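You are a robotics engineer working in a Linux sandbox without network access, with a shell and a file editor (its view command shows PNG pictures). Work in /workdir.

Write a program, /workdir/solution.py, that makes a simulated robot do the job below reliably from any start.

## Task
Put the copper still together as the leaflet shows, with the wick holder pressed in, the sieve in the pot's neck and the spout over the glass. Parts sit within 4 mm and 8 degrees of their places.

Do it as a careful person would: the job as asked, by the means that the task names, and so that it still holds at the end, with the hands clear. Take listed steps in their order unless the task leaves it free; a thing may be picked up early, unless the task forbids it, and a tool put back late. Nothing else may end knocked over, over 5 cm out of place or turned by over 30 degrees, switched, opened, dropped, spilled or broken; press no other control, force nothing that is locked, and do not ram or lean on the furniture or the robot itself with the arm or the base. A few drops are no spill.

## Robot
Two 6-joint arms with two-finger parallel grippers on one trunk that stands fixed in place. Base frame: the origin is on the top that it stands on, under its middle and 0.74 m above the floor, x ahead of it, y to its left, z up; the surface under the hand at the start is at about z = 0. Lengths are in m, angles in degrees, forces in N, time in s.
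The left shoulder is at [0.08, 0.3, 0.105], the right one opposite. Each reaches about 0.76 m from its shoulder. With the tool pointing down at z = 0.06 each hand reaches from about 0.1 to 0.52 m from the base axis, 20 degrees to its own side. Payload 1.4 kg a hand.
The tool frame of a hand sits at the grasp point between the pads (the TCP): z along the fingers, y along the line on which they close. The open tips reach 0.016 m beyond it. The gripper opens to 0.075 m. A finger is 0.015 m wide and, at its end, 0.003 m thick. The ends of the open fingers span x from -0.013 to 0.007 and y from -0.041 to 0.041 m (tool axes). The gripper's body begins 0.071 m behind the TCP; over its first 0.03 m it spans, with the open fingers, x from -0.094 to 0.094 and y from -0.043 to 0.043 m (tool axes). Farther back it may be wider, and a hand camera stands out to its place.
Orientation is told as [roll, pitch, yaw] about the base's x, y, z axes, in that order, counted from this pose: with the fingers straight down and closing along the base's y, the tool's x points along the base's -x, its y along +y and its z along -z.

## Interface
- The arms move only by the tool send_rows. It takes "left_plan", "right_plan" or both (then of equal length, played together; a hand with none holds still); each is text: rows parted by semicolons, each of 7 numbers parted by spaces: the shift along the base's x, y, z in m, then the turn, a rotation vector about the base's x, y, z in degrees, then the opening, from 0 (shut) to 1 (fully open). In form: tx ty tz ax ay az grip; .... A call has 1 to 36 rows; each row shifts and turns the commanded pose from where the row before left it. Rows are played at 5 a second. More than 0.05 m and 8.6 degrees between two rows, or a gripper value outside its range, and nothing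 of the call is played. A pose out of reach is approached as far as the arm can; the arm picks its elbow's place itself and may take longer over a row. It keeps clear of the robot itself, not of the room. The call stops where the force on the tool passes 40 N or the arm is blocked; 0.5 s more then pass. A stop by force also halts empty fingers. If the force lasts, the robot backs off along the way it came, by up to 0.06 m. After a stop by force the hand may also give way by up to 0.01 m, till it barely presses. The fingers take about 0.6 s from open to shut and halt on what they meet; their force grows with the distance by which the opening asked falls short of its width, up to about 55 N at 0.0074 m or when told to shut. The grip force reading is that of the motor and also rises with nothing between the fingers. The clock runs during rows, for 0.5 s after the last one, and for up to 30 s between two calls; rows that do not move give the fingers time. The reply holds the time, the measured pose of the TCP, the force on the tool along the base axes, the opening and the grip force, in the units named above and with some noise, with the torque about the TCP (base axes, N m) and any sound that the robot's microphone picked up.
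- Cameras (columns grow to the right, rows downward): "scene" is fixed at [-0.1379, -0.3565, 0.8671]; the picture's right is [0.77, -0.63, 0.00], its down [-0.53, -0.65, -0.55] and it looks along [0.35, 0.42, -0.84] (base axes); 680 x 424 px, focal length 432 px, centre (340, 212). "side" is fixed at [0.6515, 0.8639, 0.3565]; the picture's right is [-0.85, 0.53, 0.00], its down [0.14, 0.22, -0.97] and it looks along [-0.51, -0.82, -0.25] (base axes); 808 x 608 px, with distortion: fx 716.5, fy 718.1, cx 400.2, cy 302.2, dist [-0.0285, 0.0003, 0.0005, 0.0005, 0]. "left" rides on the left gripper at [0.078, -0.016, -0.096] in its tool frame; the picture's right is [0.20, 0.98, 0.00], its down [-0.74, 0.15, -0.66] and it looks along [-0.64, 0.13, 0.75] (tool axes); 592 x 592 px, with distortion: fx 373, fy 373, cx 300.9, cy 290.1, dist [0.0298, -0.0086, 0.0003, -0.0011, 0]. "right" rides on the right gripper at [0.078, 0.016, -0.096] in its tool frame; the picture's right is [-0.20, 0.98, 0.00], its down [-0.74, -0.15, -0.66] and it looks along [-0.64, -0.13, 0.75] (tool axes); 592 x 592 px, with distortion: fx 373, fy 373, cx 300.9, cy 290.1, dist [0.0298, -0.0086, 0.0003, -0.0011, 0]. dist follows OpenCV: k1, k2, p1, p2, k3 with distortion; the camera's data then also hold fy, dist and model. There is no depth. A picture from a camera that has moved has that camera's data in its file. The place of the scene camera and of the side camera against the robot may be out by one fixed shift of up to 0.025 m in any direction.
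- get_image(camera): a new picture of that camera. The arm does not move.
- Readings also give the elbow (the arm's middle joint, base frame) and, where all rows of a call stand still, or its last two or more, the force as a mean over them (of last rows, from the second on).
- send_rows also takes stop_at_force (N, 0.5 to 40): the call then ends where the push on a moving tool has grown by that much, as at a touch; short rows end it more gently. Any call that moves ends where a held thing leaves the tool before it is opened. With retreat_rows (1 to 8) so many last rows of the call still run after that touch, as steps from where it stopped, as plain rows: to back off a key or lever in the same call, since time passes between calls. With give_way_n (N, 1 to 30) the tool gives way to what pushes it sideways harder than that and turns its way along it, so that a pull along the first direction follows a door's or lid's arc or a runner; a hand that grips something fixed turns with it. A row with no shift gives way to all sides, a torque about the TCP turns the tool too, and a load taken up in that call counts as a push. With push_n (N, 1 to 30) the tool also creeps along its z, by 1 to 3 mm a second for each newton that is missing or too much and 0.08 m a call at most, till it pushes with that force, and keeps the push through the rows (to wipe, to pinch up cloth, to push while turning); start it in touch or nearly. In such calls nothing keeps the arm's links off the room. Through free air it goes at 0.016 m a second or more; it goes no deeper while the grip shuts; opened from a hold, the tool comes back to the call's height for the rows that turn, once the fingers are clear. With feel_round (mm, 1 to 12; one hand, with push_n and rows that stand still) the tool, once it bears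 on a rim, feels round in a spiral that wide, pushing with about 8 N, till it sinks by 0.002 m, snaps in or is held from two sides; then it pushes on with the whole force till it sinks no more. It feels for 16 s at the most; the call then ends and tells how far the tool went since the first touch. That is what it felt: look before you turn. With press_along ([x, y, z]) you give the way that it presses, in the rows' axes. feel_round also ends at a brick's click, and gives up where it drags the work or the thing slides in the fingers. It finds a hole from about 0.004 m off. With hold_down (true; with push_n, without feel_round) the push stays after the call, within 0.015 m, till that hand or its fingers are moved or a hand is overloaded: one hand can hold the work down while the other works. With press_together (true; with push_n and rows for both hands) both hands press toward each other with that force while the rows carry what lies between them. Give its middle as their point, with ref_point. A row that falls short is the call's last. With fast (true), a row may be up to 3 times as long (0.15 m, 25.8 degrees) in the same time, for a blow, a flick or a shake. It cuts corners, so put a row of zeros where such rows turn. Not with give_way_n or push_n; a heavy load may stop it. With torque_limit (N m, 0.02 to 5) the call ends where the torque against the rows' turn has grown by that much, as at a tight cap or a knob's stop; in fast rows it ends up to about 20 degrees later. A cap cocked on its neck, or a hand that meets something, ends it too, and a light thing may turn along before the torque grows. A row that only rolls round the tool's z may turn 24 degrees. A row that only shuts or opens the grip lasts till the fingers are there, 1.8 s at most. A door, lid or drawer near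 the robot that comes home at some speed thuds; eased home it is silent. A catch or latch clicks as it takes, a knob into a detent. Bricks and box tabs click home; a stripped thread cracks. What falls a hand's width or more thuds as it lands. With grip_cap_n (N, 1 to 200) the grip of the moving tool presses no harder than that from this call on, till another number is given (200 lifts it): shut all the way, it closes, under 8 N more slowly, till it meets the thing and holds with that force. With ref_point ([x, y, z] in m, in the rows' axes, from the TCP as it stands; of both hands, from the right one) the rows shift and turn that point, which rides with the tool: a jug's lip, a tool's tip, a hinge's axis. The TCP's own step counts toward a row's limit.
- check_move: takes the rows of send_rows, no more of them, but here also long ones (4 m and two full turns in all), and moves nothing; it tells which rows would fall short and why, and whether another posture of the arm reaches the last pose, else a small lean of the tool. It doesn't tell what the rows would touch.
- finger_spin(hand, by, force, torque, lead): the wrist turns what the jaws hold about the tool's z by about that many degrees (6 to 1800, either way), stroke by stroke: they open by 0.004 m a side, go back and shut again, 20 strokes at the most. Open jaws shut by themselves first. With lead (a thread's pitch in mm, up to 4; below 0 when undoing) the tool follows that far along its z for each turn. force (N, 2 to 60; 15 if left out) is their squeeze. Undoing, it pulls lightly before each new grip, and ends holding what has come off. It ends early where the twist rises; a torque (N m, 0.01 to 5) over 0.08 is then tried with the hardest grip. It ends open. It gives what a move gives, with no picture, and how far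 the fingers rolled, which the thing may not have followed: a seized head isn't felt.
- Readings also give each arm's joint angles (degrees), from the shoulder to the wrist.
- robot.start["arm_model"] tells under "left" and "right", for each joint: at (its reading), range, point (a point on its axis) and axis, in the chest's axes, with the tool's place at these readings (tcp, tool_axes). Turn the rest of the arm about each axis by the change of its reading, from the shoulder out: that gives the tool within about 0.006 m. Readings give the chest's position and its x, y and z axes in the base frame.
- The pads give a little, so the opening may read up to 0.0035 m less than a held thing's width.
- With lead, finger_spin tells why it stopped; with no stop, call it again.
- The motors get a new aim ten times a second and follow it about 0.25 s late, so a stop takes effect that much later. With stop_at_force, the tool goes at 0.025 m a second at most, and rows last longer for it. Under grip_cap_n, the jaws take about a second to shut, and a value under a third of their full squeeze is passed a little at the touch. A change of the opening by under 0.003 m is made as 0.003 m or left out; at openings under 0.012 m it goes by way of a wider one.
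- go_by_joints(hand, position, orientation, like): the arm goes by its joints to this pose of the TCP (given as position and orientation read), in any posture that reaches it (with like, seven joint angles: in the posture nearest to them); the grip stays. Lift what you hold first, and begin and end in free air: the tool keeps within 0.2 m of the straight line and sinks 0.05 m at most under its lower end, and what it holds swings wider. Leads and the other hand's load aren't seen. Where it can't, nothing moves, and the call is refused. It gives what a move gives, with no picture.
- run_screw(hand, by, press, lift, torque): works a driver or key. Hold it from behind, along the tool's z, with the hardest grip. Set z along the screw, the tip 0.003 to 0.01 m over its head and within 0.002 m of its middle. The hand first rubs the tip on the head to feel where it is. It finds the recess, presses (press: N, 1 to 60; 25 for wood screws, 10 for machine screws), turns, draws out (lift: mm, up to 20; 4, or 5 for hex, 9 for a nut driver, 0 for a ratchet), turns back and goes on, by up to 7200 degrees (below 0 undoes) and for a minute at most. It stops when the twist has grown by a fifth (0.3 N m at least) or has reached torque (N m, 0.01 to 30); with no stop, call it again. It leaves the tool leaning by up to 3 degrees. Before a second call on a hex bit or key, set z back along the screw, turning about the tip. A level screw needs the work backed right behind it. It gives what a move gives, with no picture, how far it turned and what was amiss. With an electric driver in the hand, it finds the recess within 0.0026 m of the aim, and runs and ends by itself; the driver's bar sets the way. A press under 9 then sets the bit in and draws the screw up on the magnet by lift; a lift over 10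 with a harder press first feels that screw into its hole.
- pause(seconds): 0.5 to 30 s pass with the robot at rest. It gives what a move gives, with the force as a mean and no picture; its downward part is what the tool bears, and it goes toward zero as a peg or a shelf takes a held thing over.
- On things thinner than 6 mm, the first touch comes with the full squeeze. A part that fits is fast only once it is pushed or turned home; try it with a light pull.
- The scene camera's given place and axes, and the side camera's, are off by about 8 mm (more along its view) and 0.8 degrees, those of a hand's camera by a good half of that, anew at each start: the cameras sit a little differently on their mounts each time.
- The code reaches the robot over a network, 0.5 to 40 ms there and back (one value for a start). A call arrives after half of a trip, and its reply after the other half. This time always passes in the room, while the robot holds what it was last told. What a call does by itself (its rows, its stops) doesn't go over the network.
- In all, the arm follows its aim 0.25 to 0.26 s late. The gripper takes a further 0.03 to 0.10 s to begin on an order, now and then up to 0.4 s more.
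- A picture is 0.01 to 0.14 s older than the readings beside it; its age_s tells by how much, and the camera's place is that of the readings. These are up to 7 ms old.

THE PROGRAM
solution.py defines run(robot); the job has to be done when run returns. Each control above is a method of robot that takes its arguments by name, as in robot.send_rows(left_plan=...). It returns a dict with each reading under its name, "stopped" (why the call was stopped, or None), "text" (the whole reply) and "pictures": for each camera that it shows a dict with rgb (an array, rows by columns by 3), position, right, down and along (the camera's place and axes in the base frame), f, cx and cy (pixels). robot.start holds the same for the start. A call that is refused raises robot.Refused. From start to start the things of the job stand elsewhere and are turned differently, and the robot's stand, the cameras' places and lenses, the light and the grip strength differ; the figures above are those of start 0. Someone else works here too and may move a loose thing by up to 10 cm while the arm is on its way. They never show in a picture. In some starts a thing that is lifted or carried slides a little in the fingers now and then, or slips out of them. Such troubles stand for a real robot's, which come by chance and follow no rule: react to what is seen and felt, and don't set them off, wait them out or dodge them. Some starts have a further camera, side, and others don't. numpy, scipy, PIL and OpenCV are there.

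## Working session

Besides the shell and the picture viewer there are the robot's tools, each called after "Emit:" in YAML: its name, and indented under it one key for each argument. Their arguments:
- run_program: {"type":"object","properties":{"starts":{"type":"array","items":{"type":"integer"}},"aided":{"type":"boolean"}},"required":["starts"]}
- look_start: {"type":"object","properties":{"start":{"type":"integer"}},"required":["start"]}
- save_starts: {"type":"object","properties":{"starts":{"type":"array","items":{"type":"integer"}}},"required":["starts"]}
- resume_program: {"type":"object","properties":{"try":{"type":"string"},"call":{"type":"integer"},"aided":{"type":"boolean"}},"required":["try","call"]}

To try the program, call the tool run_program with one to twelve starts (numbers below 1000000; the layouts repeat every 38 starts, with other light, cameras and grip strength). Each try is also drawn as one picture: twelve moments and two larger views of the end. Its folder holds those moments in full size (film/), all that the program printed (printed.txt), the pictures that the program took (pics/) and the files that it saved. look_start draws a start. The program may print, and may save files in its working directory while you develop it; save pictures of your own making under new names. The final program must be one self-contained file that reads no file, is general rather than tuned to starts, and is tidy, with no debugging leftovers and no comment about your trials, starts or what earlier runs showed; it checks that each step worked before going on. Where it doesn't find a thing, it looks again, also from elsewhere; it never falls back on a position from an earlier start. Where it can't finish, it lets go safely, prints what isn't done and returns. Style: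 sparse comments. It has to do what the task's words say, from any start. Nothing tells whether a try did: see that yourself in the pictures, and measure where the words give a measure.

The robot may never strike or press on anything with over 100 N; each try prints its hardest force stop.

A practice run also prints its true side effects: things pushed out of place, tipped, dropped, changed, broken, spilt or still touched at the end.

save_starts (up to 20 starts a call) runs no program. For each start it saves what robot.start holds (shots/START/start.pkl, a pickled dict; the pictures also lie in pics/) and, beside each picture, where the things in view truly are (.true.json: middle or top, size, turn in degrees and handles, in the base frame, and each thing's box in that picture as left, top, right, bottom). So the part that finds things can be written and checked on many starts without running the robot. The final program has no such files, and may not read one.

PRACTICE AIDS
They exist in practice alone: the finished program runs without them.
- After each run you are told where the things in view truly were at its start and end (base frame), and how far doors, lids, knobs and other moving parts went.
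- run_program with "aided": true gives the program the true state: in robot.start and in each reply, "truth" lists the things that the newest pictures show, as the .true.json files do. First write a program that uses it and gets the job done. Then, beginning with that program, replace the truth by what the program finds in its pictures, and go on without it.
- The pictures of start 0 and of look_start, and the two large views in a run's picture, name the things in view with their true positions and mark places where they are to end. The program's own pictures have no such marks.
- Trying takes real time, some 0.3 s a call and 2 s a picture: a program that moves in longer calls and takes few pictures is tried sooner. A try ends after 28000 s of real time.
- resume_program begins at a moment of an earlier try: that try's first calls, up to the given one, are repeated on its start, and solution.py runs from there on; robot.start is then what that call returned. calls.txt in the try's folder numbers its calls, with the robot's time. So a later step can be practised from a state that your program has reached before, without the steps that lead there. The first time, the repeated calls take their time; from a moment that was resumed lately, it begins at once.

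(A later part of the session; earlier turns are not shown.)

```bash
cd /workdir; cat src/g_sight.py; cat dev/wrap.py; cat dev/sm.py
```

```text
from f_net import *


# ---------------------------------------------------------------- fitting the models to a picture

ROWS = 448
NUMBER = {name: k for k, name in enumerate(SHAPES)}
OWNED = (OWNER[:, None] == np.arange(len(SHAPES))).astype(np.float32)
TURNS = {'board': 36, 'trivet': 24, 'pail': 18, 'pipe': 24}
TILTS = {'burner': (0, 90, 137, 180), 'wick': (90, 0, 62, 137), 'trivet': (0, 68, 180), 'pot': (0, 80, 118, 180),
         'sieve': (0, 113), 'column': (0, 90, 180), 'dome': (0, 70, 108), 'glass': (0, 90, 180), 'pail': (0, 90, 180),
         'coil': (90,), 'pipe': (0, 94), 'thermometer': (0, 57, 90, 180)}
ROLLS = {'trivet': (-30,), 'pail': (60, 120, 180, 240, 300), 'pipe': (87.3, -87.3)}
SPOUT, STAND = LABELS.index('pail spout'), [LABELS.index('board rim'), LABELS.index('board stand')]
STANDING = np.array([0.02, 0.02, 0.1 * MM, 0.002, 0.002, 0.2])
LYING = np.array([0.02, 0.02, 2 * MM, 0.2, 0.2, 0.2])
ANYHOW = np.array([0.02, 0.02, 0.02, 0.3, 0.3, 0.3])
Outline = namedtuple('Outline', 'body points along channels')
Match = namedtuple('Match', 'score worst area shown spout', defaults=(0, 0, 0, 0, 0))
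Find = namedtuple('Find', 'match pose doubt')
Probes = namedtuple('Probes', 'chance rays shares openness depth')


def sample(im, p, *channel):
    """Bilinear values of a picture at the points p (column, row)."""
    x, y = np.clip(p[..., 0], 0, im.shape[1] - 1.001), np.clip(p[..., 1], 0, im.shape[0] - 1.001)
    i, j = y.astype(int), x.astype(int)
    u, v = x - j, y - i
    return ((im[(i, j, *channel)] * (1 - u) + im[(i, j + 1, *channel)] * u) * (1 - v)
            + (im[(i + 1, j, *channel)] * (1 - u) + im[(i + 1, j + 1, *channel)] * u) * v)


def edgels(rgb):
    """Sub-pixel edge points: place, normal and contrast."""
    im = cv2.GaussianBlur(np.sqrt(rgb.astype(np.float32) / 255), (0, 0), 0.9)
    im = im @ np.array([[0.4, 1.3, 0.6], [0.5, -1.3, 0.6], [0.2, 0, -1.2]], np.float32)
    gx, gy = cv2.Scharr(im, -1, 1, 0, scale=1 / 32), cv2.Scharr(im, -1, 0, 1, scale=1 / 32)
    xx, yy, xy = ((a * b) @ np.ones(3, np.float32) for a, b in ((gx, gx), (gy, gy), (gx, gy)))
    size = np.sqrt((xx + yy + np.hypot(xx - yy, 2 * xy)) / 2)
    size[:4], size[-4:], size[:, :4], size[:, -4:] = 0, 0, 0, 0
    floor = max(0.005, 2.2 * float(np.median(size[::3, ::3])))
    y, x = np.nonzero(size > floor)
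    angle = np.arctan2(2 * xy[y, x], xx[y, x] - yy[y, x]) / 2
    n, p, mid = np.c_[np.cos(angle), np.sin(angle)], np.c_[x, y].astype(np.float32), size[y, x]
    step = n / abs(n).max(1, keepdims=True)
    a, b = sample(size, p - step), sample(size, p + step)
    ok = (mid > a) & (mid >= b) & (np.minimum(a, b) > 0)
    a, b, mid = np.log(a[ok]), np.log(b[ok]), np.log(mid[ok])
    return p[ok] + step[ok] * (0.5 * (a - b) / (a + b - 2 * mid - 1e-9))[:, None], n[ok], np.exp(mid) / floor


def doubled(n):
    return np.c_[n[:, 0] ** 2 - n[:, 1] ** 2, 2 * n[:, 0] * n[:, 1]]


def twists(frames):
    """Motions (shift at the origin, turn) per unit of each error, from frames at no error and at 1e-6 of each."""
    step = offset(frames[:1], frames[1:]) / 1e-6
    return np.c_[step[:, :3] + np.cross(frames[0, :3, 3], step[:, 3:]), step[:, 3:]].T


def attitudes(name, tilts):
    return [spin(1, angle * DEG) @ spin(2, roll * DEG) for angle in tilts
            for roll in (ROLLS.get(name, (0,)) if angle % 180 else (0,))]


def stencils(pixels):
    """For each set of pixels, the cells that it fills in a coarse grid laid over it."""
    low, high = pixels.min(1, keepdims=True), pixels.max(1, keepdims=True)
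    cells = ((pixels - (low + high) / 2) / (high - low).max(2, keepdims=True) * 11.9 + 6).astype(int) @ [12, 1]
    filled = np.zeros((len(pixels), 144), bool)
    filled[np.arange(len(pixels))[:, None], cells] = True
    return filled


def bulk(name):
    """The middle and the radius of what the thing is recognised by."""
    return (np.array([0.13, 0, 0.055]), 0.05) if name == 'board' else (SHAPES[name].centre, SHAPES[name].radius)


def lowest(name, T):
    skin = SHAPES[name].skin
    return (T[..., 2, :3] @ skin[:, :3].T - skin[:, 3]).min(-1) + T[..., 2, 3]


class Sight:
    """A picture from a hand camera, and the means to bring the world into line with it."""

    def __init__(self, world, arm, shot, seated=()):
        self.world, self.arm, self.rng = world, arm, np.random.default_rng(0)
        self.focal, self.middle = shot['f'], np.array([shot['cx'], shot['cy']])
        K = np.array([[shot['f'], 0, shot['cx']], [0, shot.get('fy', shot['f']), shot['cy']], [0, 0, 1]])
        ideal = np.array([[shot['f'], 0, shot['cx']], [0, shot['f'], shot['cy']], [0, 0, 1]])
        self.size = np.array([shot['rgb'].shape[1], ROWS])
        maps = cv2.initUndistortRectifyMap(K, np.array(shot.get('dist', [0.0] * 5)), None, ideal, self.size, cv2.CV_32F)
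        self.rgb = cv2.remap(shot['rgb'], *maps, cv2.INTER_LINEAR, borderMode=cv2.BORDER_REPLICATE)
        self.aim()
        chance = segment(self.rgb, layers()) * self.expected(seated)[..., OWNER]
        chance /= chance.sum(-1, keepdims=True)
        self.labels = chance.argmax(-1)
        self.chance = np.dstack([chance, chance @ OWNED, 0 * chance[..., 0]])
        self.edges = edgels(self.rgb)

    def expected(self, seated):
        """How likely each thing is at each of the net's pixels: a well known part hardly shows up elsewhere."""
        world, odds = self.world, np.ones((len(SHAPES) + 1, *self.size[::-1] // 2), np.float32)
        for name in PARTS:
            if world.proof.get(name, 0) > 0.55 and not world.holder(name):
                odds[NUMBER[name]] = 0.01 if name in seated else 0.15
                if self.in_view(name):
                    pixels = self.project(apply(world.where(name), SHAPES[name].balls[:, :3]))
                    hull = cv2.convexHull((pixels / 2).astype(np.int32))
                    cv2.fillConvexPoly(odds[NUMBER[name]], hull, 1)
                    cv2.polylines(odds[NUMBER[name]], [hull], True, 1, int(min(20 + 3 * self.doubt(name), 200)))
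        return odds.transpose(1, 2, 0)

    def aim(self):
        self.tool = self.arm.tool()
        self.camera = self.tool @ self.arm.lens()
        self.eye = self.camera[:3, 3]

    def rays(self, pixels):
        return unit(np.c_[(pixels - self.middle) / self.focal, np.ones(len(pixels))]) @ self.camera[:3, :3].T

    def project(self, points):
        v = (points - self.eye) @ self.camera[:3, :3]
        return v[..., :2] / np.maximum(v[..., 2:], 0.01) * self.focal + self.middle

    def inside(self, pixels):
        return ((pixels > 4) & (pixels < self.size - 5)).all(1)

    def frame(self, body):
        return self.world.where(body) if body in SHAPES else fingers(self.tool, self.arm.gap)[body]

    def outlines(self, bodies):
        """The visible edge points of things (by name) and fingers (0, 1), and the net's channels on either side."""
        parts = []
        for k, body in enumerate(bodies):
            T = self.frame(body)
            eye = apply(inv(T), self.eye)
            for solid in SHAPES.get(body, FINGER).solids[:None if body in SHAPES else 2]:
                spacing = max(norm(solid.centre - eye) - 0.7 * solid.radius, 0.08) * 3 / self.focal
                points, along, out = solid.edges(eye, spacing)
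                parts.append(np.c_[apply(T, points), along @ T[:3, :3].T, out @ T[:3, :3].T, np.full(len(points), k)])
        if not parts:
            return []
        parts = np.concatenate(parts)
        parts = parts[self.inside(self.project(parts[:, :3])) & (parts[:, 2] > -MM)]
        to = parts[:, :3] + 0.06 * MM * parts[:, 6:9] - self.eye
        parts = parts[(self.world.cast(self.eye, unit(to))[0] > norm(to) - 0.2 * MM)
                      & ~self.world.behind_robot(self.arm, self.eye, unit(to), norm(to))]
        pixels, normals = self.place(parts[:, :3], parts[:, 3:6])
        sides = self.world.cast(self.eye, self.rays(np.r_[pixels - 1.2 * normals, pixels + 1.2 * normals]))[1].reshape(2, -1).T
        found = []
        for k, body in enumerate(bodies):
            mine, back = parts[:, 9] == k, inv(self.frame(body))
            if body in SHAPES:
                own, whole = OWNER[sides[mine]] == NUMBER[body], len(LABELS) + NUMBER[body]
            else:
                own, whole = sides[mine] == 1, 1
            channels = np.where(own.all(1, keepdims=True), sides[mine], np.where(own, whole, -1))
            if mine.sum() > 5:
                found.append(Outline(body, apply(back, parts[mine, :3]), parts[mine, 3:6] @ back[:3, :3].T, channels))
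        return found

    def place(self, points, along):
        pixels = self.project(points)
        return pixels, unit(self.project(points + 1e-5 * along) - pixels)[:, ::-1] * [-1, 1]

    def to_labels(self, pixels, normals, channels, reach):
        """How far along each normal the net's labels change as the model's do, and how clearly."""
        steps = np.arange(-8, 9) * reach / 6
        p = (pixels[:, None] + steps[:, None] * normals[:, None] - 0.5) / 2
        f = sample(self.chance, p, channels[:, :1]) - sample(self.chance, p, channels[:, 1:])
        fall, at = np.maximum(f[:, :-1] - f[:, 1:], 0), (steps[1:] + steps[:-1]) / 2
        smooth = fall[:, :-2] + 1.5 * fall[:, 1:-1] + fall[:, 2:]
        peak = 1 + (smooth * np.exp(-(at[1:-1] / reach) ** 2)).argmax(1)
        fall *= abs(np.arange(16) - peak[:, None]) <= max(1, 16 / reach)
        height = fall.sum(1)
        return fall @ at / (height + 1e-9), np.minimum(height, 1) ** 2

    def to_edges(self, pixels, normals, sigma):
        """The same for the edges in the picture, each of which goes to its nearest model point."""
        p, n, contrast = self.edges
        scale = 2 * (sigma + 1)
        far, to = cKDTree(np.c_[pixels, scale * doubled(normals)]).query(
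            np.c_[p, scale * doubled(n)], distance_upper_bound=2.5 * sigma + 2)
        ok = np.isfinite(far)
        to = to[ok]
        miss = dot(p[ok] - pixels[to], normals[to])
        weight = np.minimum(contrast[ok] / 4, 1) * np.exp(-0.5 * (miss / sigma) ** 2 - (1 - dot(n[ok], normals[to]) ** 2) / 0.05)
        total = np.bincount(to, weight, len(pixels))
        return np.bincount(to, weight * miss, len(pixels)) / (total + 1e-9), np.minimum(total / 3, 1)

    def motions(self, bodies):
        """For each body, how it moves against the camera with each number of the world's state."""
        world, found, tools = self.world, {}, {}
        for arm in {self.arm, *filter(None, map(world.holder, bodies))}:
            errors = arm.error + 1e-6 * np.eye(25, 24, -1)
            frames, tools[arm] = arm.tool(error=errors), np.zeros((6, len(world.cov)))
            tools[arm][:, world.slots[arm.hand]] = twists(frames)
            if arm is self.arm:
                camera = np.zeros((6, len(world.cov)))
                camera[:, world.slots[arm.hand]] = twists(frames @ arm.lens(errors))
        for body in bodies:
            arm = world.holder(body) if body in SHAPES else self.arm
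            found[body] = (tools[arm] if arm else 0) - camera
            if body in SHAPES:
                frames = nudge(world.poses[body], 1e-6 * np.eye(7, 6, -1))
                found[body][:, world.slots[body]] = twists(arm.tool() @ frames if arm else frames)
        return found

    def rates(self, points, normals):
        """How far each point's image moves along its normal with each component of a motion."""
        v = (points - self.eye) @ self.camera[:3, :3]
        g = self.focal / v[:, 2:] * np.c_[normals, -dot(normals, v[:, :2]) / v[:, 2]] @ self.camera[:3, :3].T
        return np.c_[g, np.cross(points, g)]

    def doubt(self, name):
        """The standard deviation of the thing's place in the picture, in pixels."""
        rows = self.rates(np.tile(self.world.centre(name), (2, 1)), np.eye(2)) @ self.motions([name])[name]
        return np.sqrt(np.trace(rows @ self.world.cov @ rows.T))

    def misfit(self, middle):
        """The covariance of the false motion that faults of a model make up, chiefly along the line of sight."""
        shifts = np.c_[np.r_[0.15 * MM * np.eye(3), [0.015 * (middle - self.eye)]], np.zeros((4, 3))]
        modes = np.r_[shifts, 0.1 * DEG * np.c_[np.cross(middle, np.eye(3)), np.eye(3)]]
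        return modes.T @ modes

    def fit(self, bodies, rounds, cov, before=None):
        """Moves the world's state to suit the picture. A round is a reach for the labels and a sigma for the edges."""
        world = self.world
        before, x = before or (world.state(), np.zeros(len(cov)))
        motions, H = self.motions(bodies), 0 * cov
        for reach, sigma in rounds:
            outlines = self.outlines(bodies)
            for _ in range(3 if outlines else 0):
                frames = [self.frame(o.body) for o in outlines]
                points = np.concatenate([apply(T, o.points) for T, o in zip(frames, outlines)])
                pixels, normals = self.place(points, np.concatenate([o.along @ T[:3, :3].T for T, o in zip(frames, outlines)]))
                channels = np.concatenate([o.channels for o in outlines])
                weight, pull = np.zeros((2, len(points)))
                some = channels[:, 0] != channels[:, 1]
                miss, clear = self.to_labels(pixels[some], normals[some], channels[some], reach)
                weight[some] = clear / (1 + (miss / (0.6 * reach - 1.3)) ** 2) ** 2 * min(0.1, 0.5 / reach)
                pull[some] = weight[some] * miss
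                if sigma:
                    miss, clear = self.to_edges(pixels, normals, sigma)
                    weight, pull = weight + 0.18 * clear / sigma ** 2, pull + 0.18 * clear / sigma ** 2 * miss
                near = 1 / (1 + (0.2 * MM * self.focal / norm(points - self.eye)) ** 2)
                rates, H, g, first = self.rates(points, normals), 0 * cov, 0 * x, 0
                for o in outlines:
                    rows = slice(first, first := first + len(o.points))
                    share = {0: 0.3, 1: 0.3, 'leaflet': 0.3, 'board': 2}.get(o.body, 1) / (1 + len(o.points) / 300) * near[rows]
                    h = rates[rows].T * share * weight[rows] @ rates[rows]
                    cap = motions[o.body].T @ np.linalg.inv(np.eye(6) + h @ self.misfit(points[rows].mean(0)) * (sigma > 0))
                    H, g = H + cap @ h @ motions[o.body], g + cap @ (share * pull[rows] @ rates[rows])
                x = np.linalg.solve(np.eye(len(x)) + cov @ H, cov @ (g + H @ x))
                world.restore(before, x)
                self.aim()
        return (before, x), H

    # ------------------------------------------------------------ how well a pose suits the picture

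    def probes(self, name, low, high):
        """Some of the net's pixels in a window, and how far each is open to the thing."""
        pad = 0.2 * (high - low).max() + 6
        (left, top), (right, bottom) = np.clip([low - pad, high + pad], 0, self.size - 1).astype(int) // 2
        labels = self.labels[top:bottom + 1, left:right + 1]
< truncated lines 270-385 >
... name in self.world.last_seen and name in PARTS:
            ways.append((self.leaning(name, pixels), None, 0.04))
        for some, floor, margin in ways:
            if best.match.score > 0.88 - margin:
                break
            found = [self.polish(name, T, ANYHOW if floor is None else rest_doubt(name, T), probes)
                     for T in self.guesses(name, some, floor, pixels, probes)]
            for find in sorted(found, key=lambda find: -find.match.score):
                if find.match.score > best.match.score + margin and lowest(name, find.pose) > -8 * MM:
                    best = find
                    break
        if name in ('trivet', 'pail') and best.match.score and best.match.worst < 0.5:
            T = max(best.pose @ spin(2, np.arange(0, 120 if name == 'trivet' else 360, 7.5) * DEG),
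                    key=lambda T: self.match(name, T, probes)[0].score)
            best = max(best, self.polish(name, T, best.doubt, probes), key=lambda find: find.match.score)
        return best

    def regain(self, name, old):
        """Seeks the load anew between the fingers, in which it may have swung or slid. Returns a better pose, or None."""
        world, down, starts = self.world, -self.tool[2, :3] * [1, 0, 1], [self.world.poses[name]]
        probes = self.probes(name, *(self.extent(name, world.where(name))[:2] if old.score > 0.5 else (0 * self.size, self.size)))
        if old.score <= 0.5:
            starts = [shift(slid * down + PADS) @ spin(1, swung * DEG) @ shift(-PADS) @ starts[0]
                      for swung in range(-90, 91, 15) for slid in (0, 8 * MM, 16 * MM)]
            starts.sort(key=lambda T: -self.match(name, self.tool @ T, probes)[0].score)
        best = max((self.polish(name, T, None, probes, wobble(T, self.tool, 2 if old.score > 0.5 else 5)) for T in starts[:4]),
                   key=lambda find: find.match.score)
        now = self.match(name, world.where(name), probes)[0].score
        return best.pose if best.match.score > max(now + 0.02 + 0.1 * (1 - now), 0.55) else None

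    # ------------------------------------------------------------ taking the picture in

    def in_view(self, name):
        T, shape = self.world.where(name), SHAPES[name]
        v = apply(inv(self.camera) @ T, shape.centre)
        return norm(v) - shape.radius < 0.65 and v[2] > 0.8 * abs(v[:2]).max() - 1.5 * shape.radius

    def rough(self, names, before):
        """Brings the middles of the things onto those of their patches."""
        world, (state, x) = self.world, before
        doubts = {name: self.doubt(name) for name in names}
        names = [name for name in names if doubts[name] > 3 and name != 'leaflet']
        for _ in range(2 if names else 0):
            motions, H, g = self.motions(names), 0 * world.cov, 0 * x
            for name in names:
                T, gate = world.where(name), min(3 * doubts[name], 70)
                low, high, shown = self.extent(name, T)
                if shown < 0.5:
                    continue
                probes = self.probes(name, low - gate, high + gate)
                match, middles = self.match(name, T, probes)
                drawn, seen = self.project(self.eye + np.array(middles))
                area = probes.shares @ probes.chance[:, len(LABELS) + NUMBER[name]]
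                if match.area > 60 and 0.45 < area / match.area < 2.2 and norm(seen - drawn) < gate + 8:
                    rows = self.rates(np.tile(world.centre(name), (2, 1)), np.eye(2)) @ motions[name]
                    weight = 1 / (2 + np.sqrt(area) * (0.05 + 0.3 * abs(np.log(area / match.area)))) ** 2
                    H, g = H + weight * rows.T @ rows, g + weight * (seen - drawn) @ rows
            x = np.linalg.solve(np.eye(len(x)) + world.cov @ H, world.cov @ (g + H @ x))
            world.restore(state, x)
            self.aim()
        return (state, x), max([doubts[name] for name in names], default=0)

    def better(self, name, old):
        """A pose that suits the picture clearly better than the known one, or None."""
        world, pixels, (centre, radius) = self.world, self.blob(name), bulk(name)
        if pixels is None or (old.score > 0.2 and len(pixels) < 70) or (name == 'leaflet' and 'board' not in world.poses):
            return None
        spot = self.level(self.rays(pixels.mean(0)[None])[0], centre[2])
        if 0.25 < np.sqrt(4 * len(pixels)) * norm(spot - self.eye) / self.focal / radius < 2.4:
            world.clues[name] = spot
        elif name not in world.last_seen or len(pixels) < 70:
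            return None
        if name in PARTS and not self.inside(np.r_[pixels - 1, pixels + 1]).all() and old.score > 0.2:
            return None
        match, T, _ = found = self.locate(name, pixels)
        if match.score < max(0.6, old.score + 0.06) or match.shown < 0.35 or not self.framed(name, T):
            return None
        if name in world.poses and proof(match) < world.proof[name]:
            if proof(match) < 0.5 or (old.shown < 0.5 and norm(apply(T, SHAPES[name].centre) - world.centre(name)) > 0.14):
                return None
        return found

    def framed(self, name, T):
        """Whether the picture holds enough of the thing to tell its pose."""
        if name == 'leaflet':
            corners = SHAPES[name].solids[0].corners
            corners = apply(T, corners[corners[:, 2] == 0] + 0.02 * UP)
            return (self.inside(self.project(corners)) & unhidden(self.world, self.arm, self.eye, corners, [name])).any()
        return self.extent(name, T)[2] > 0.7

    def absorb(self, search=SHAPES):
        """Updates the world from the picture, seeking these things anew if need be. Returns how each thing matches."""
        world = self.world
        world.loosen(self.arm.hand, ARM_DOUBT * np.repeat([0.01, 0.25], [18, 6]))
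        names = [name for name in world.poses if self.in_view(name)]
        hand, before = [] if self.arm.load else [0, 1], (world.state(), np.zeros(len(world.cov)))
        if world.cov.diagonal()[world.slots[self.arm.hand][6]] > (2 * MM) ** 2:
            before, _ = self.fit(hand, [(40, 0), (20, 0), (8, 0)], world.cov, before)
        before, doubt = self.rough(names, before)
        before, _ = self.fit(names + hand, [(30, 0), (16, 0), (7, 0)][-1 - (doubt > 5) - (doubt > 15):], world.cov, before)
        matches, rounds = {name: self.check(name) for name in names}, [(6, 2), (4, 1.2)]
        for name in search:
            old, slot = matches.get(name, Match()), world.slots[name]
            if name == self.arm.load and old.score < 0.9 and (T := self.regain(name, old)) is not None:
                before[1][slot] = step = offset(before[0][1][name], T)
                world.shake(name, np.r_[[2 * step], wobble(T, self.tool, apart(T, before[0][1][name]) / (5 * MM))])
                world.poses[name] = T
            elif not world.holder(name) and (old.score < 0.75 or old.worst < 0.35) and (found := self.better(name, old)):
                world.put(name, found.pose, found.doubt * [10, 10, 1, 1, 1, 1])
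                world.spout_seen &= name != 'pail'
                before[0][1][name], before[1][slot], rounds = found.pose, 0, [(14, 0), (7, 0), *rounds[-2:]]
                if name == 'board':
                    before, _ = self.fit([name, *hand], [(40, 0), (25, 0)], world.cov, before)
            else:
                continue
            matches[name] = self.check(name)
        names = [name for name, match in matches.items() if match.score > 0.45]
        _, H = self.fit(names + hand, rounds, world.cov, before)
        cov = np.linalg.solve(np.eye(len(H)) + world.cov @ H, world.cov)
        world.cov = (cov + cov.T) / 2
        for name in names:
            matches[name] = self.check(name)
            world.proof[name] = max(world.proof[name], proof(matches[name]))
            world.spout_seen |= matches[name].spout > 25
            world.loosen(name, [0.08 * MM, 0.08 * MM, 0, 0, 0, 0.0003])
        return matches


def proof(match):
    return match.score * min(1, np.sqrt(match.area / 600), match.shown / 0.7)


def rest_doubt(name, T):
    if name == 'leaflet':
        return np.array([0.03, 0.03, 2 * MM, 0.01, 0.01, 0.2])
    if name == 'pipe' and T[2, 2] > 0.9:
        return np.array([0.02, 0.02, 0.5 * MM, 0.015, 0.015, 0.2])
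    return STANDING if abs(T[2, 2]) > 0.999 else LYING
"""Development only: runs the job with a log, snapshots and errors against the truth."""
import os; os.environ.setdefault('OPENBLAS_NUM_THREADS','1')
from truth import *
import still,pickle,time,traceback,functools,resource,glob,builtins
cv2.setNumThreads(1)
np.set_printoptions(precision=1,suppress=True,linewidth=250)
LOG=[None]
def log(*a):
    LOG[0]=LOG[0] or open('log.txt','a')
    builtins.print(*a,file=LOG[0],flush=True)
def say(*a): log('!!',*a)
still.print=say
class Spy:
    def __init__(s,robot): s.r=robot; s.start=robot.start; s.Refused=robot.Refused; s.n=0; s.pics=0; s.truth=robot.start.get('truth'); s.t=0; s.known={}
    def __getattr__(s,k):
        f=getattr(s.r,k)
        def call(**kw):
            s.n+=1; r=f(**kw)
            if k=='get_image': s.pics+=1; s.truth=r.get('truth'); s.shot=r['pictures'][kw['camera']]; s.known.update({NAMES[t['name']]:t for t in s.truth or [] if t['name'] in NAMES})
            else:
                s.t=r.get('t',s.t)
                for h in SIDE:
                    if h+'_plan' in kw:
                        with open('trace.txt','a') as fo: builtins.print(s.n,h[0],kw[h+'_plan'].count(';')+1,'cmd',np.array([x.split() for x in kw[h+'_plan'].split(';')],float)[:,:6].sum(0)*[1e3,1e3,1e3,1,1,1],'at',np.array(r[h+'_position'])*1e3,np.array(r[h+'_orientation']),'F',np.array(r[h+'_contact_force']),'gap %.1f'%(r[h+'_finger_gap']*1e3),file=fo)
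                if r.get('stopped'): log('   STOP',r['stopped'])
                if 'out of reach' in r['text']: log('   REACH',[l for l in r['text'].split('\n') if 'reach' in l][0][:300],[(np.array(r[h+'_joint angles'])).round().tolist() for h in SIDE])
                extra=[l for l in r['text'].split('\n') if 'sound' in l or 'heard' in l]
                if extra: log('   SOUND',extra)
            return r
        return call
def mid(n): return np.array([{'pail':.013,'pipe':.065}.get(n,0),0,(SHAPES[n].high[2])/2])
def errors(w,truth,names):
    out=[]
    for t in truth or []:
        n=NAMES.get(t['name'])
        if n in names and n in w.poses and n!='leaflet':
            T=w.where(n); out.append('%s%s/%.1f(%.1f)'%(n[:4],(1e3*(apply(T,mid(n))-t['centre'])).round(1),tilt(T)/DEG,t['tilt']))
    return ' '.join(out)
class Logged(Job):
    focus=None
    def __getstate__(s): return {k:v for k,v in s.__dict__.items() if k not in('robot','reply')}
    def look(s,arm,*a,**k):
        w=s.world; before=pickle.dumps(w); t=time.process_time(); known=set(w.poses)
        m=super().look(arm,*a,**k); r=s.robot
        os.makedirs('looks',exist_ok=True)
        pickle.dump(dict(before=before,after=pickle.dumps(w),hand=arm.hand,done=list(s.done),truth=r.truth,call=r.n,shot={k:v for k,v in r.shot.items() if k!='rgb'}),open('looks/%03d.pkl'%r.pics,'wb'))
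        names=[s.focus,SEATS[s.focus][0]] if s.focus else list(set(w.poses)-known)
        log('  pic',r.pics,'c%d'%r.n,arm.hand[0],'%.1fs'%(time.process_time()-t),' '.join('%s:%.2f/%d'%(n[:4],m[n].score,m[n].area) for n in m if n in names or (m[n].score<.5 and m[n].area>100)),'|',errors(w,r.truth,names))
        return m
    def advance(s,name,*a):
        s.focus=name; os.makedirs('snaps',exist_ok=True); pickle.dump(s,open('snaps/%04d_%s.pkl'%(s.robot.n,name),'wb'))
        log('ADVANCE',name,'call',s.robot.n,'t %.0f'%s.robot.t,'cpu %.0f'%time.process_time()); return super().advance(name,*a)
def traced(name):
    f=getattr(Job,name)
    def g(s,*a,**k):
        log(' ',name,*[x if isinstance(x,str) else x.hand if isinstance(x,Arm) else '' for x in a]); return f(s,*a,**k)
    setattr(Logged,name,g)
for n in('seek_spout','pick','lay','insert','release','inspect','press','drop','review','forget'):
    if hasattr(Job,n): traced(n)
_plan=still.next_move
def planned(world,name,*a):
    t=time.process_time(); m=_plan(world,name,*a)
    log('  plan',m.name,m.arm.hand,'w %.0f gap %.0f d %.0f'%(m.width*1e3,m.gap*1e3,m.depth*1e3),'lay' if m.lay_by else 'seat','lean',None if m.take is None else round(180-tilt(m.take)/DEG),round(180-tilt(m.leave)/DEG),'%.1fs'%(time.process_time()-t)); return m
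still.next_move=planned
def finish(job):
    w=job.world; pickle.dump(job,open('end.pkl','wb'))
    print('t %.0f calls %d pics %d cpu %.0f MB %d'%(job.robot.t,job.robot.n,job.robot.pics,time.process_time(),resource.getrusage(0).ru_maxrss/1e3),'todo',[n for n in PARTS if n not in job.done][:3])
def align(w,tr):
    n=[k for k in tr if k in w.poses and k!='leaflet']; A=np.array([apply(w.where(k),mid(k)) for k in n]); B=np.array([tr[k]['centre'] for k in n])
    R=Rotation.align_vectors((B-B.mean(0))*[1,1,0],(A-A.mean(0))*[1,1,0])[0]; E=R.apply(A-A.mean(0))-(B-B.mean(0))
    return ' '.join('%s %.0f/%.0f'%(k[:4],1e3*norm(e),tilt(w.where(k))/DEG-tr[k]['tilt']) for k,e in zip(n,E) if norm(e)>.0025 or abs(tilt(w.where(k))/DEG-tr[k]['tilt'])>5)
def survey(robot):
    spy=Spy(robot); job=Logged(spy)
    try:
        for arm in job.world.arms.values(): job.glide(arm,[DEG*np.array([0,15,70,70,0,0]),REST])
        job.find(FIXTURES,list(SHAPES))
    except Exception: log(traceback.format_exc()); print(traceback.format_exc()[-300:])
    print('off:',align(job.world,spy.known),'weak',{k:round(v,2) for k,v in job.world.proof.items() if v<.55}); finish(job)
def run(robot,snap=None):
    spy=Spy(robot)
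    if snap:
        job=pickle.load(open(snap,'rb')); job.robot=spy; job.reply=robot.start
    else: job=Logged(spy)
    try: job.work()
    except Exception: log(traceback.format_exc()); print(traceback.format_exc()[-400:])
    finish(job)
"""sm.py RUNGLOB: one line for each run: steps with their picture counts, and troubles"""
import sys,glob,re,itertools
for d in sorted(glob.glob('/workdir/runs/'+sys.argv[1])):
    out=[]; cur=None; n=0; part=None
    def flush():
        global n
        if cur and n>{'P':5,'I':5,'L':2,'X':3,'S':0,'?':0}[cur]: out.append('%s%s%d'%((part or '')[:4],cur,n))
        n=0
    cur='S'
    for l in open(d+'/log.txt'):
        w=l.split()
        if not w: continue
        if w[0]=='pic': n+=1
        elif w[0]=='ADVANCE': flush(); part=w[1]; cur='S'
        elif w[0] in('pick','insert','lay','press','inspect','review'):
            flush(); cur={'pick':'P','insert':'I','lay':'L','press':'X'}.get(w[0],'?')
            if w[0]=='lay': out.append('lay')
        elif w[0]=='forget': out.append('-'+w[1][:4])
        elif w[0]=='!!': out.append('['+re.sub(r'\bthe ','',l[3:].strip())[:34]+']')
        elif w[0]=='Traceback': out.append('CRASH')
    flush(); print(d.split('start')[-1],' '.join(k if (c:=len(list(g)))==1 else '%s*%d'%(k,c) for k,g in itertools.groupby(out)))
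```

```bash
cd /workdir; sed -n 265,392p src/g_sight.py
```

```text
    def probes(self, name, low, high):
        """Some of the net's pixels in a window, and how far each is open to the thing."""
        pad = 0.2 * (high - low).max() + 6
        (left, top), (right, bottom) = np.clip([low - pad, high + pad], 0, self.size - 1).astype(int) // 2
        labels = self.labels[top:bottom + 1, left:right + 1]
        strata = np.where(OWNER[labels] == NUMBER[name], labels, 0)
        cells, shares = [], []
        for stratum in np.unique(strata):
            every = np.argwhere(strata == stratum)
            cells.append(every[self.rng.permutation(len(every))[:120 if stratum else 450]] + [top, left])
            shares.append(np.full(len(cells[-1]), 4 * len(every) / len(cells[-1])))
        cells, shares = np.concatenate(cells), np.concatenate(shares)
        rays, chance = self.rays(2 * cells[:, ::-1] + 0.5), self.chance[cells[:, 0], cells[:, 1]]
        depth = self.world.cast(self.eye, rays, [name])[0]
        unknown = [len(LABELS) + NUMBER[other] for other in SHAPES if other not in self.world.poses and other != name]
        hidden = np.maximum(chance[:, [1, *unknown]].sum(1), self.world.behind_robot(self.arm, self.eye, rays, np.minimum(depth, 0.6)))
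        openness = 1 - 0.9 * hidden * (1 - chance[:, len(LABELS) + NUMBER[name]])
        return Probes(chance, rays, shares * openness, openness, depth)

    def match(self, name, T, probes):
        """The overlap of the thing at T with the net's labels, and the way from its middle to theirs."""
        chance, rays, shares, openness, depth = probes
        t, kind = SHAPES[name].cast(T, self.eye, rays)
        kinds = np.flatnonzero(OWNER == NUMBER[name])
        drawn = (kind[:, None] == kinds) & (t < depth + 2 * MM)[:, None]
        drawn, seen = np.c_[drawn, drawn.any(1)], chance[:, [*kinds, len(LABELS) + NUMBER[name]]]
        both, either = shares @ (drawn * seen), shares @ np.maximum(drawn, seen) + 1e-6
        weights = np.sqrt(either) * np.r_[np.ones(len(kinds)), len(kinds)]
        middles = [unit((shares * mask[:, -1]) @ rays) for mask in (drawn, seen)]
        score, area = weights @ (both / either) / weights.sum(), shares @ drawn[:, -1]
        shown, spout = area / (shares / openness @ np.isfinite(t) + 1), (both * both / either)[:-1] @ (kinds == SPOUT)
        return Match(score, ((both + 25) / (either + 25)).min(), area, shown, spout), middles

    def extent(self, name, T):
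        balls = SHAPES[name].balls[:, :3]
        pixels = self.project(apply(T, balls))
        return pixels.min(0), pixels.max(0), self.inside(pixels).mean()

    def check(self, name):
        T = self.world.where(name)
        low, high, inside = self.extent(name, T)
        if (high < 0).any() or (low > self.size).any() or (apply(T, SHAPES[name].centre) - self.eye) @ self.camera[:3, 2] < 0.02:
            return Match(worst=1)
        match = self.match(name, T, self.probes(name, low, high))[0]
        return match._replace(shown=match.shown * inside)

    def level(self, rays, height):
        return self.eye + rays * np.minimum((height - self.eye[2]) / np.minimum(rays[..., 2:], -1e-3), 2)

    def blob(self, name):
        """The pixels of the largest patch that the net takes for the thing, or for the board's stand."""
        mask = (self.chance[..., STAND if name == 'board' else [len(LABELS) + NUMBER[name]]].sum(-1) > 0.5).astype(np.uint8)
        if name not in self.world.last_seen:
            spots = self.level(self.rays(2.0 * np.c_[columns, rows]), bulk(name)[0][2])
            mask[rows, columns] = self.world.on_table(spots, 0.3 if name in FIXTURES else 0.1)
        if mask.sum() < 14:
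            return None
        patches = cv2.connectedComponents(cv2.dilate(mask, np.ones((3 + int(mask.sum() ** 0.5 / 2),) * 2, np.uint8)))[1] * mask
        pixels = 2 * np.argwhere(patches == 1 + np.bincount(patches.ravel())[1:].argmax())[:, ::-1] + 0.5
        return pixels if len(pixels) >= 14 else None

    def resting(self, name, tilts):
        """The attitudes with these tilts, at all headings."""
        if name == 'leaflet':
            yield from spin(2, heading(self.world.where('board')) + np.array([-0.15, 0, 0.15]))
        for R in attitudes(name, tilts) if name != 'leaflet' else ():
            count = TURNS.get(name, 1) if abs(R[2, 2]) > 0.999 else 16
            yield from spin(2, np.arange(count) * 2 * np.pi / count / (3 if name == 'trivet' and count > 16 else 1)) @ R

    def leaning(self, name, pixels):
        """Attitudes of any kind, each unlike the others, whose silhouettes are most like the patch."""
        shape, turns = SHAPES[name], pose(Rotation.random(2500 if name in ROLLS else 500, self.rng).as_matrix())
        points = apply(turns, self.rng.permutation(shape.skin[:, :3])[:500] - shape.centre)
        points += self.level(self.rays(pixels.mean(0)[None])[0], shape.radius / 2)
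        drawn, seen = stencils(self.project(points)), stencils(pixels[None])
        turns = turns[np.argsort(-(drawn & seen).sum(1) / (drawn | seen).sum(1))]
        for _ in range(45):
            yield (best := turns[0])
            turns = turns[dot(turns, best).sum(1) < 3.88] if name in ROLLS else turns[turns[..., 2] @ best[:, 2] < 0.96]

    def guesses(self, name, turns, floor, pixels, probes):
        """Poses under the patch, best first: at rest on a floor of that height, or else as far off as its size tells."""
        sight, found = self.rays(pixels.mean(0)[None])[0], []
        area = probes.shares @ probes.chance[:, len(LABELS) + NUMBER[name]]
        for T in turns:
            T = shift(UP * ((floor or 0) - lowest(name, T))) @ T
            centre = apply(T, bulk(name)[0])
            T = shift((self.level(sight, centre[2]) - centre) * [1, 1, 0]) @ T
            for _ in range({'board': 0, 'leaflet': 5}.get(name, 2)):
                match, (drawn, seen) = self.match(name, T, probes)
                if match.area > 0 and floor is None:
                    T = shift(norm(apply(T, bulk(name)[0]) - self.eye) * (seen * np.sqrt(match.area / area) - drawn)) @ T
                elif match.area > 0:
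                    T = shift((self.level(seen, centre[2]) - self.level(drawn, centre[2])) * [1, 1, 0]) @ T
            found.append((self.match(name, T, probes)[0].score, T))
        found = [T for _, T in sorted(found, key=lambda pair: -pair[0]) if norm(T[:3, 3] - self.eye) < 0.8]
        if name == 'coil':
            return [T @ spin(2, turn) for T in found[:2] for turn in np.arange(3) * 2 * np.pi / 3]
        return found[:3]

    def polish(self, name, T, doubt, probes, modes=None):
        """Fits the thing alone, from T on. It may move by its doubt, or else in the given ways."""
        world, before, cov = self.world, self.world.state(), 0 * self.world.cov
        world.poses[name], cov[world.block(name)] = T, np.diag(doubt ** 2) if modes is None else modes.T @ modes
        low, high, _ = self.extent(name, world.where(name))
        self.fit([name], [(np.clip((high - low).max() / 6, 6, 30), 0), (6, 0)], cov)
        found = Find(self.match(name, world.where(name), probes)[0], world.poses[name], doubt)
        world.restore(before)
        return found

    def locate(self, name, pixels):
        """The pose that suits the patch best. Unlikely ones have to suit it clearly better."""
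        window = (0 * self.size, self.size) if name in FIXTURES else (pixels.min(0), pixels.max(0))
        probes, best, tilts = self.probes(name, *window), Find(Match(), None, None), TILTS.get(name, (0,))
        if name == 'pipe':
            ways = [((0,), 10.5 * MM, 0), (tilts[1:], 0, 0.03)]
        else:
            ways = [(tilts, 0, 0)] if name in ('wick', 'thermometer') else [(tilts[:1], 0, 0), (tilts[1:], 0, 0.03)]
        ways = [(self.resting(name, some), *more) for some, *more in ways]
        if name in self.world.last_seen and name in PARTS:
            ways.append((self.leaning(name, pixels), None, 0.04))
        for some, floor, margin in ways:
            if best.match.score > 0.88 - margin:
                break
            found = [self.polish(name, T, ANYHOW if floor is None else rest_doubt(name, T), probes)
                     for T in self.guesses(name, some, floor, pixels, probes)]
            for find in sorted(found, key=lambda find: -find.match.score):
```

```bash
cd /workdir; cd dev; python3 sm.py '034*'; grep -n "" ../runs/034_start230/log.txt | tail -90 | cut -c1-170 | head -70
```

```text
225 S10 lay pot?2*3 pot?1*2 [column lies elsewhere] glasS1 pailS3 -pipe pipe?4 -pot -colu -dome -siev -triv pipeS50 [trivet is not held well] trivP6 lay -triv [trivet has gone] trivS11 lay [no way to bring pot to its place]*14 [gave up on pot] [not in place: pot, sieve, column, ]
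226 S12 lay wick?16 lay pipe?4 ther?1*2 -ther therS12 [thermometer is not held well] therP6 [thermometer is not held well] therP6 [thermometer is not held well] therP6 [thermometer is not held well] therP6 lay therL3 -ther [cannot find thermometer] [not in place: thermometer] therS90
230 S23 lay wick?2 lay*2 [place is out of right arm's reach] siev?2 lay [cannot tell how sieve lies in hand] lay [right arm was stopped: out of reac] lay*3 -dome [dome has slipped out of hand] domeS2 [dome lies elsewhere] -dome [dome has gone] domeS3 -dome [dome has gone] domeS1 [dome lies elsewhere] domeS1 -dome [dome has gone] domeS1 -dome [dome has gone] domeS1 -dome [dome has gone] domeS1 -dome [dome has gone] domeS1 -dome [dome has gone] domeS1 lay pail?2 [cannot tell how coil lies in hand] lay [coil has slid in fingers] lay pipe?2 lay therL3 -ther [no free way for left arm]*2 [cannot find thermometer] [not in place: thermometer] therS88
231 S9 lay wick?1 pailS4 lay pailS4 pipe?4 ther?1*2 [still is put together] ther?1
232 S10 lay [sieve lies elsewhere] -glas domeS1 pailS4 lay pailS4 lay pailS4 lay pailS4 lay pailS4 lay pailS1 lay pipe?4 pipe?1*2 pipe?4 pipe?1*2 pipe?4 pipe?1*2 pipe?4 pipe?1*2 pipe?4 pipe?1*2 ther?1*2 [still is put together] ther?1
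233 S14 lay -pipe wickS1 [place is out of left arm's reach] lay pipe?4 ther?1*2 [still is put together] ther?1
234 S10 [burner lies elsewhere] lay [glass lies elsewhere]*2 pailS2 lay pipe?4 ther?4 ther?1*2 [still is put together] ther?1
235 S11 lay pipe?2 lay [thermometer has slid in fingers] [cannot tell how thermometer lies i] lay [thermometer has slid in fingers] lay ther?1*2 [still is put together] ther?1
489:  pic 234 c792 r 0.4s pipe:0.56/1412 burn:0.31/633 | pipe[ 0.3 -3.  -0.6]/0.3(0.0)
490:  pic 235 c794 l 0.3s colu:0.41/1873 pipe:0.00/0 | pipe[ 0.3 -3.  -0.6]/0.3(0.0)
491:  pic 236 c796 l 0.3s pipe:0.00/0 | pipe[ 0.3 -3.  -0.6]/0.3(0.0)
492:  pic 237 c798 r 0.3s coil:0.41/2240 pipe:0.17/2010 pot:0.10/1014 dome:0.17/2003 | pipe[ 0.3 -3.  -0.6]/0.3(0.0)
493:  pic 238 c800 r 0.4s coil:0.47/2330 pipe:0.00/0 burn:0.02/148 | pipe[ 0.3 -3.  -0.6]/0.3(0.0)
494:  pic 239 c802 l 0.2s boar:0.42/1317 | pipe[ 0.3 -3.  -0.6]/0.3(0.0)
495:  pic 240 c804 l 0.1s  | pipe[ 0.3 -3.  -0.6]/0.3(0.0)
496:  pic 241 c806 l 0.2s  | pipe[ 0.3 -3.  -0.6]/0.3(0.0)
497:  pic 242 c808 r 0.4s coil:0.24/653 pipe:0.02/286 burn:0.27/416 wick:0.02/114 | pipe[ 0.3 -3.  -0.5]/0.3(0.0)
498:  pic 243 c810 r 0.4s coil:0.14/783 pipe:0.01/446 | pipe[ 0.3 -3.  -0.6]/0.3(0.0)
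499:  pic 244 c812 l 0.2s  | pipe[ 0.4 -3.  -0.6]/0.3(0.0)
500:  pic 245 c814 l 0.4s pipe:0.00/0 | pipe[ 0.3 -3.  -0.6]/0.3(0.0)
501:  pic 246 c816 l 0.3s leaf:0.25/329 pipe:0.00/0 burn:0.01/178 | pipe[ 0.3 -3.  -0.6]/0.3(0.0)
502:  pic 247 c818 l 0.3s pail:0.48/650 pipe:0.00/0 triv:0.43/1117 | pipe[ 0.3 -3.  -0.6]/0.3(0.0)
503:  pic 248 c820 l 0.2s  | pipe[ 0.3 -3.  -0.6]/0.3(0.0)
504:  pic 249 c822 l 0.2s  | pipe[ 0.3 -3.  -0.6]/0.3(0.0)
505:  pic 250 c824 l 0.2s pipe:0.00/0 | pipe[ 0.3 -3.  -0.6]/0.3(0.0)
506:  pic 251 c826 l 0.4s pipe:0.72/3553 | pipe[ 0.3 -2.9 -0.5]/0.3(0.0)
507:  pic 252 c828 r 0.4s pipe:0.00/0 wick:0.49/398 | pipe[ 0.4 -2.9 -0.5]/0.3(0.0)
508:  pic 253 c830 l 0.3s pipe:0.00/0 | pipe[ 0.4 -2.9 -0.5]/0.3(0.0)
509:  pic 254 c832 l 0.3s pipe:0.00/0 | pipe[ 0.4 -2.9 -0.5]/0.3(0.0)
510:  pic 255 c835 l 0.3s pot:0.00/199 | pipe[ 0.4 -2.9 -0.5]/0.3(0.0)
511:  pic 256 c837 r 0.4s pipe:0.37/1056 | pipe[ 0.4 -2.9 -0.5]/0.3(0.0)
512:  pic 257 c839 l 0.2s  | pipe[ 0.4 -2.9 -0.5]/0.3(0.0)
513:  pic 258 c841 r 0.4s pipe:0.00/0 wick:0.37/151 | pipe[ 0.4 -2.9 -0.5]/0.3(0.0)
514:  pic 259 c843 l 0.1s  | pipe[ 0.4 -2.9 -0.5]/0.3(0.0)
515:  pic 260 c845 l 0.2s  | pipe[ 0.4 -2.9 -0.5]/0.3(0.0)
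516:  pic 261 c847 r 0.4s pipe:0.00/0 | pipe[ 0.4 -2.9 -0.5]/0.3(0.0)
517:  pic 262 c850 l 0.3s pipe:0.00/0 | pipe[ 0.4 -2.9 -0.5]/0.3(0.0)
518:  pic 263 c852 r 0.3s pipe:0.00/0 | pipe[ 0.4 -3.  -0.5]/0.3(0.0)
519:  pic 264 c854 l 0.2s leaf:0.21/4103 | pipe[ 0.4 -3.  -0.5]/0.3(0.0)
520:  pic 265 c856 l 0.2s pipe:0.00/0 | pipe[ 0.4 -3.  -0.5]/0.3(0.0)
521:  pic 266 c858 r 0.3s coil:0.21/255 pipe:0.00/0 pot:0.03/760 triv:0.04/114 | pipe[ 0.4 -3.  -0.5]/0.3(0.0)
522:  pic 267 c860 l 0.2s  | pipe[ 0.4 -3.  -0.5]/0.3(0.0)
523:  pic 268 c862 l 0.3s glas:0.41/628 pipe:0.00/0 pot:0.00/187 triv:0.09/294 | pipe[ 0.4 -3.  -0.5]/0.3(0.0)
524:  pic 269 c864 l 0.4s pipe:0.00/0 burn:0.00/175 | pipe[ 0.4 -2.9 -0.5]/0.3(0.0)
525:  pic 270 c866 l 0.4s pipe:0.00/0 | pipe[ 0.4 -3.  -0.5]/0.3(0.0)
526:  pic 271 c868 l 0.3s pipe:0.00/0 | pipe[ 0.4 -2.9 -0.5]/0.3(0.0)
527:  pic 272 c870 l 0.3s pipe:0.00/0 triv:0.26/205 | pipe[ 0.4 -2.9 -0.5]/0.3(0.0)
528:  pic 273 c872 l 0.1s  | pipe[ 0.4 -2.9 -0.5]/0.3(0.0)
529:  pic 274 c874 l 0.3s pipe:0.00/0 triv:0.34/2195 | pipe[ 0.4 -2.9 -0.5]/0.3(0.0)
530:  pic 275 c876 l 0.2s  | pipe[ 0.4 -2.9 -0.5]/0.3(0.0)
531:  pic 276 c878 r 0.3s coil:0.36/1091 pipe:0.00/0 pot:0.02/669 | pipe[ 0.4 -2.9 -0.5]/0.3(0.0)
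532:  pic 277 c880 l 0.2s boar:0.44/4246 | pipe[ 0.4 -2.9 -0.5]/0.3(0.0)
533:  pic 278 c883 l 0.2s  | pipe[ 0.4 -3.  -0.5]/0.3(0.0)
534:  pic 279 c885 l 0.3s coil:0.27/583 pipe:0.00/0 | pipe[ 0.4 -3.  -0.5]/0.3(0.0)
535:  pic 280 c887 l 0.3s leaf:0.47/2488 coil:0.44/2765 pipe:0.03/309 | pipe[ 0.4 -3.  -0.5]/0.3(0.0)
536:  pic 281 c889 l 0.3s pipe:0.00/0 | pipe[ 0.4 -3.  -0.5]/0.3(0.0)
537:  pic 282 c891 l 0.3s boar:0.36/1457 | pipe[ 0.4 -3.  -0.5]/0.3(0.0)
538:  pic 283 c893 l 0.2s pipe:0.00/0 | pipe[ 0.4 -3.  -0.5]/0.3(0.0)
539:  pic 284 c895 r 0.3s colu:0.09/362 coil:0.41/1559 pipe:0.00/0 pot:0.06/874 triv:0.00/106 | pipe[ 0.4 -3.  -0.4]/0.3(0.0)
540:  pic 285 c898 l 0.2s boar:0.50/2809 pipe:0.00/0 | pipe[ 0.4 -3.  -0.4]/0.3(0.0)
541:  pic 286 c900 r 0.3s colu:0.02/1424 coil:0.49/1643 pipe:0.32/2332 pot:0.02/775 triv:0.01/121 dome:0.05/2403 | pipe[ 0.4 -3.  -0.4]/0.3(0.0)
542:  pic 287 c902 l 0.3s pipe:0.00/0 | pipe[ 0.4 -3.  -0.4]/0.3(0.0)
543:  pic 288 c904 r 0.4s coil:0.46/1706 pipe:0.08/62 burn:0.04/272 | pipe[ 0.4 -3.  -0.4]/0.3(0.0)
544:  pic 289 c907 l 0.2s pipe:0.00/0 | pipe[ 0.4 -3.  -0.4]/0.3(0.0)
545:  pic 290 c909 r 0.4s coil:0.41/1522 pipe:0.02/135 | pipe[ 0.5 -3.  -0.4]/0.3(0.0)
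546:!! no free way for the left arm
547:!! no free way for the left arm
548:  pic 291 c911 l 0.3s coil:0.31/1215 pipe:0.00/0 | pipe[ 0.5 -2.9 -0.4]/0.3(0.0)
549:  pic 292 c913 l 0.1s  | pipe[ 0.5 -2.9 -0.4]/0.3(0.0)
550:  pic 293 c916 r 0.5s pipe:0.00/0 | pipe[ 0.5 -3.  -0.4]/0.3(0.0)
551:  pic 294 c918 l 0.1s  | pipe[ 0.5 -3.  -0.4]/0.3(0.0)
552:  pic 295 c920 r 0.3s pipe:0.00/0 | pipe[ 0.4 -2.9 -0.4]/0.3(0.0)
553:  pic 296 c922 r 0.4s pipe:0.42/10844 | pipe[ 0.4 -3.  -0.4]/0.3(0.0)
554:  pic 297 c924 l 0.1s  | pipe[ 0.4 -3.  -0.4]/0.3(0.0)
555:  pic 298 c926 r 0.3s pail:0.45/2306 pipe:0.00/0 | pipe[ 0.4 -2.9 -0.4]/0.3(0.0)
556:  pic 299 c928 r 0.3s pipe:0.00/0 | pipe[ 0.4 -2.9 -0.4]/0.3(0.0)
557:  pic 300 c930 r 0.4s pipe:0.12/562 | pipe[ 0.4 -2.9 -0.4]/0.3(0.0)
558:  pic 301 c932 l 0.2s  | pipe[ 0.4 -3.  -0.4]/0.3(0.0)
```

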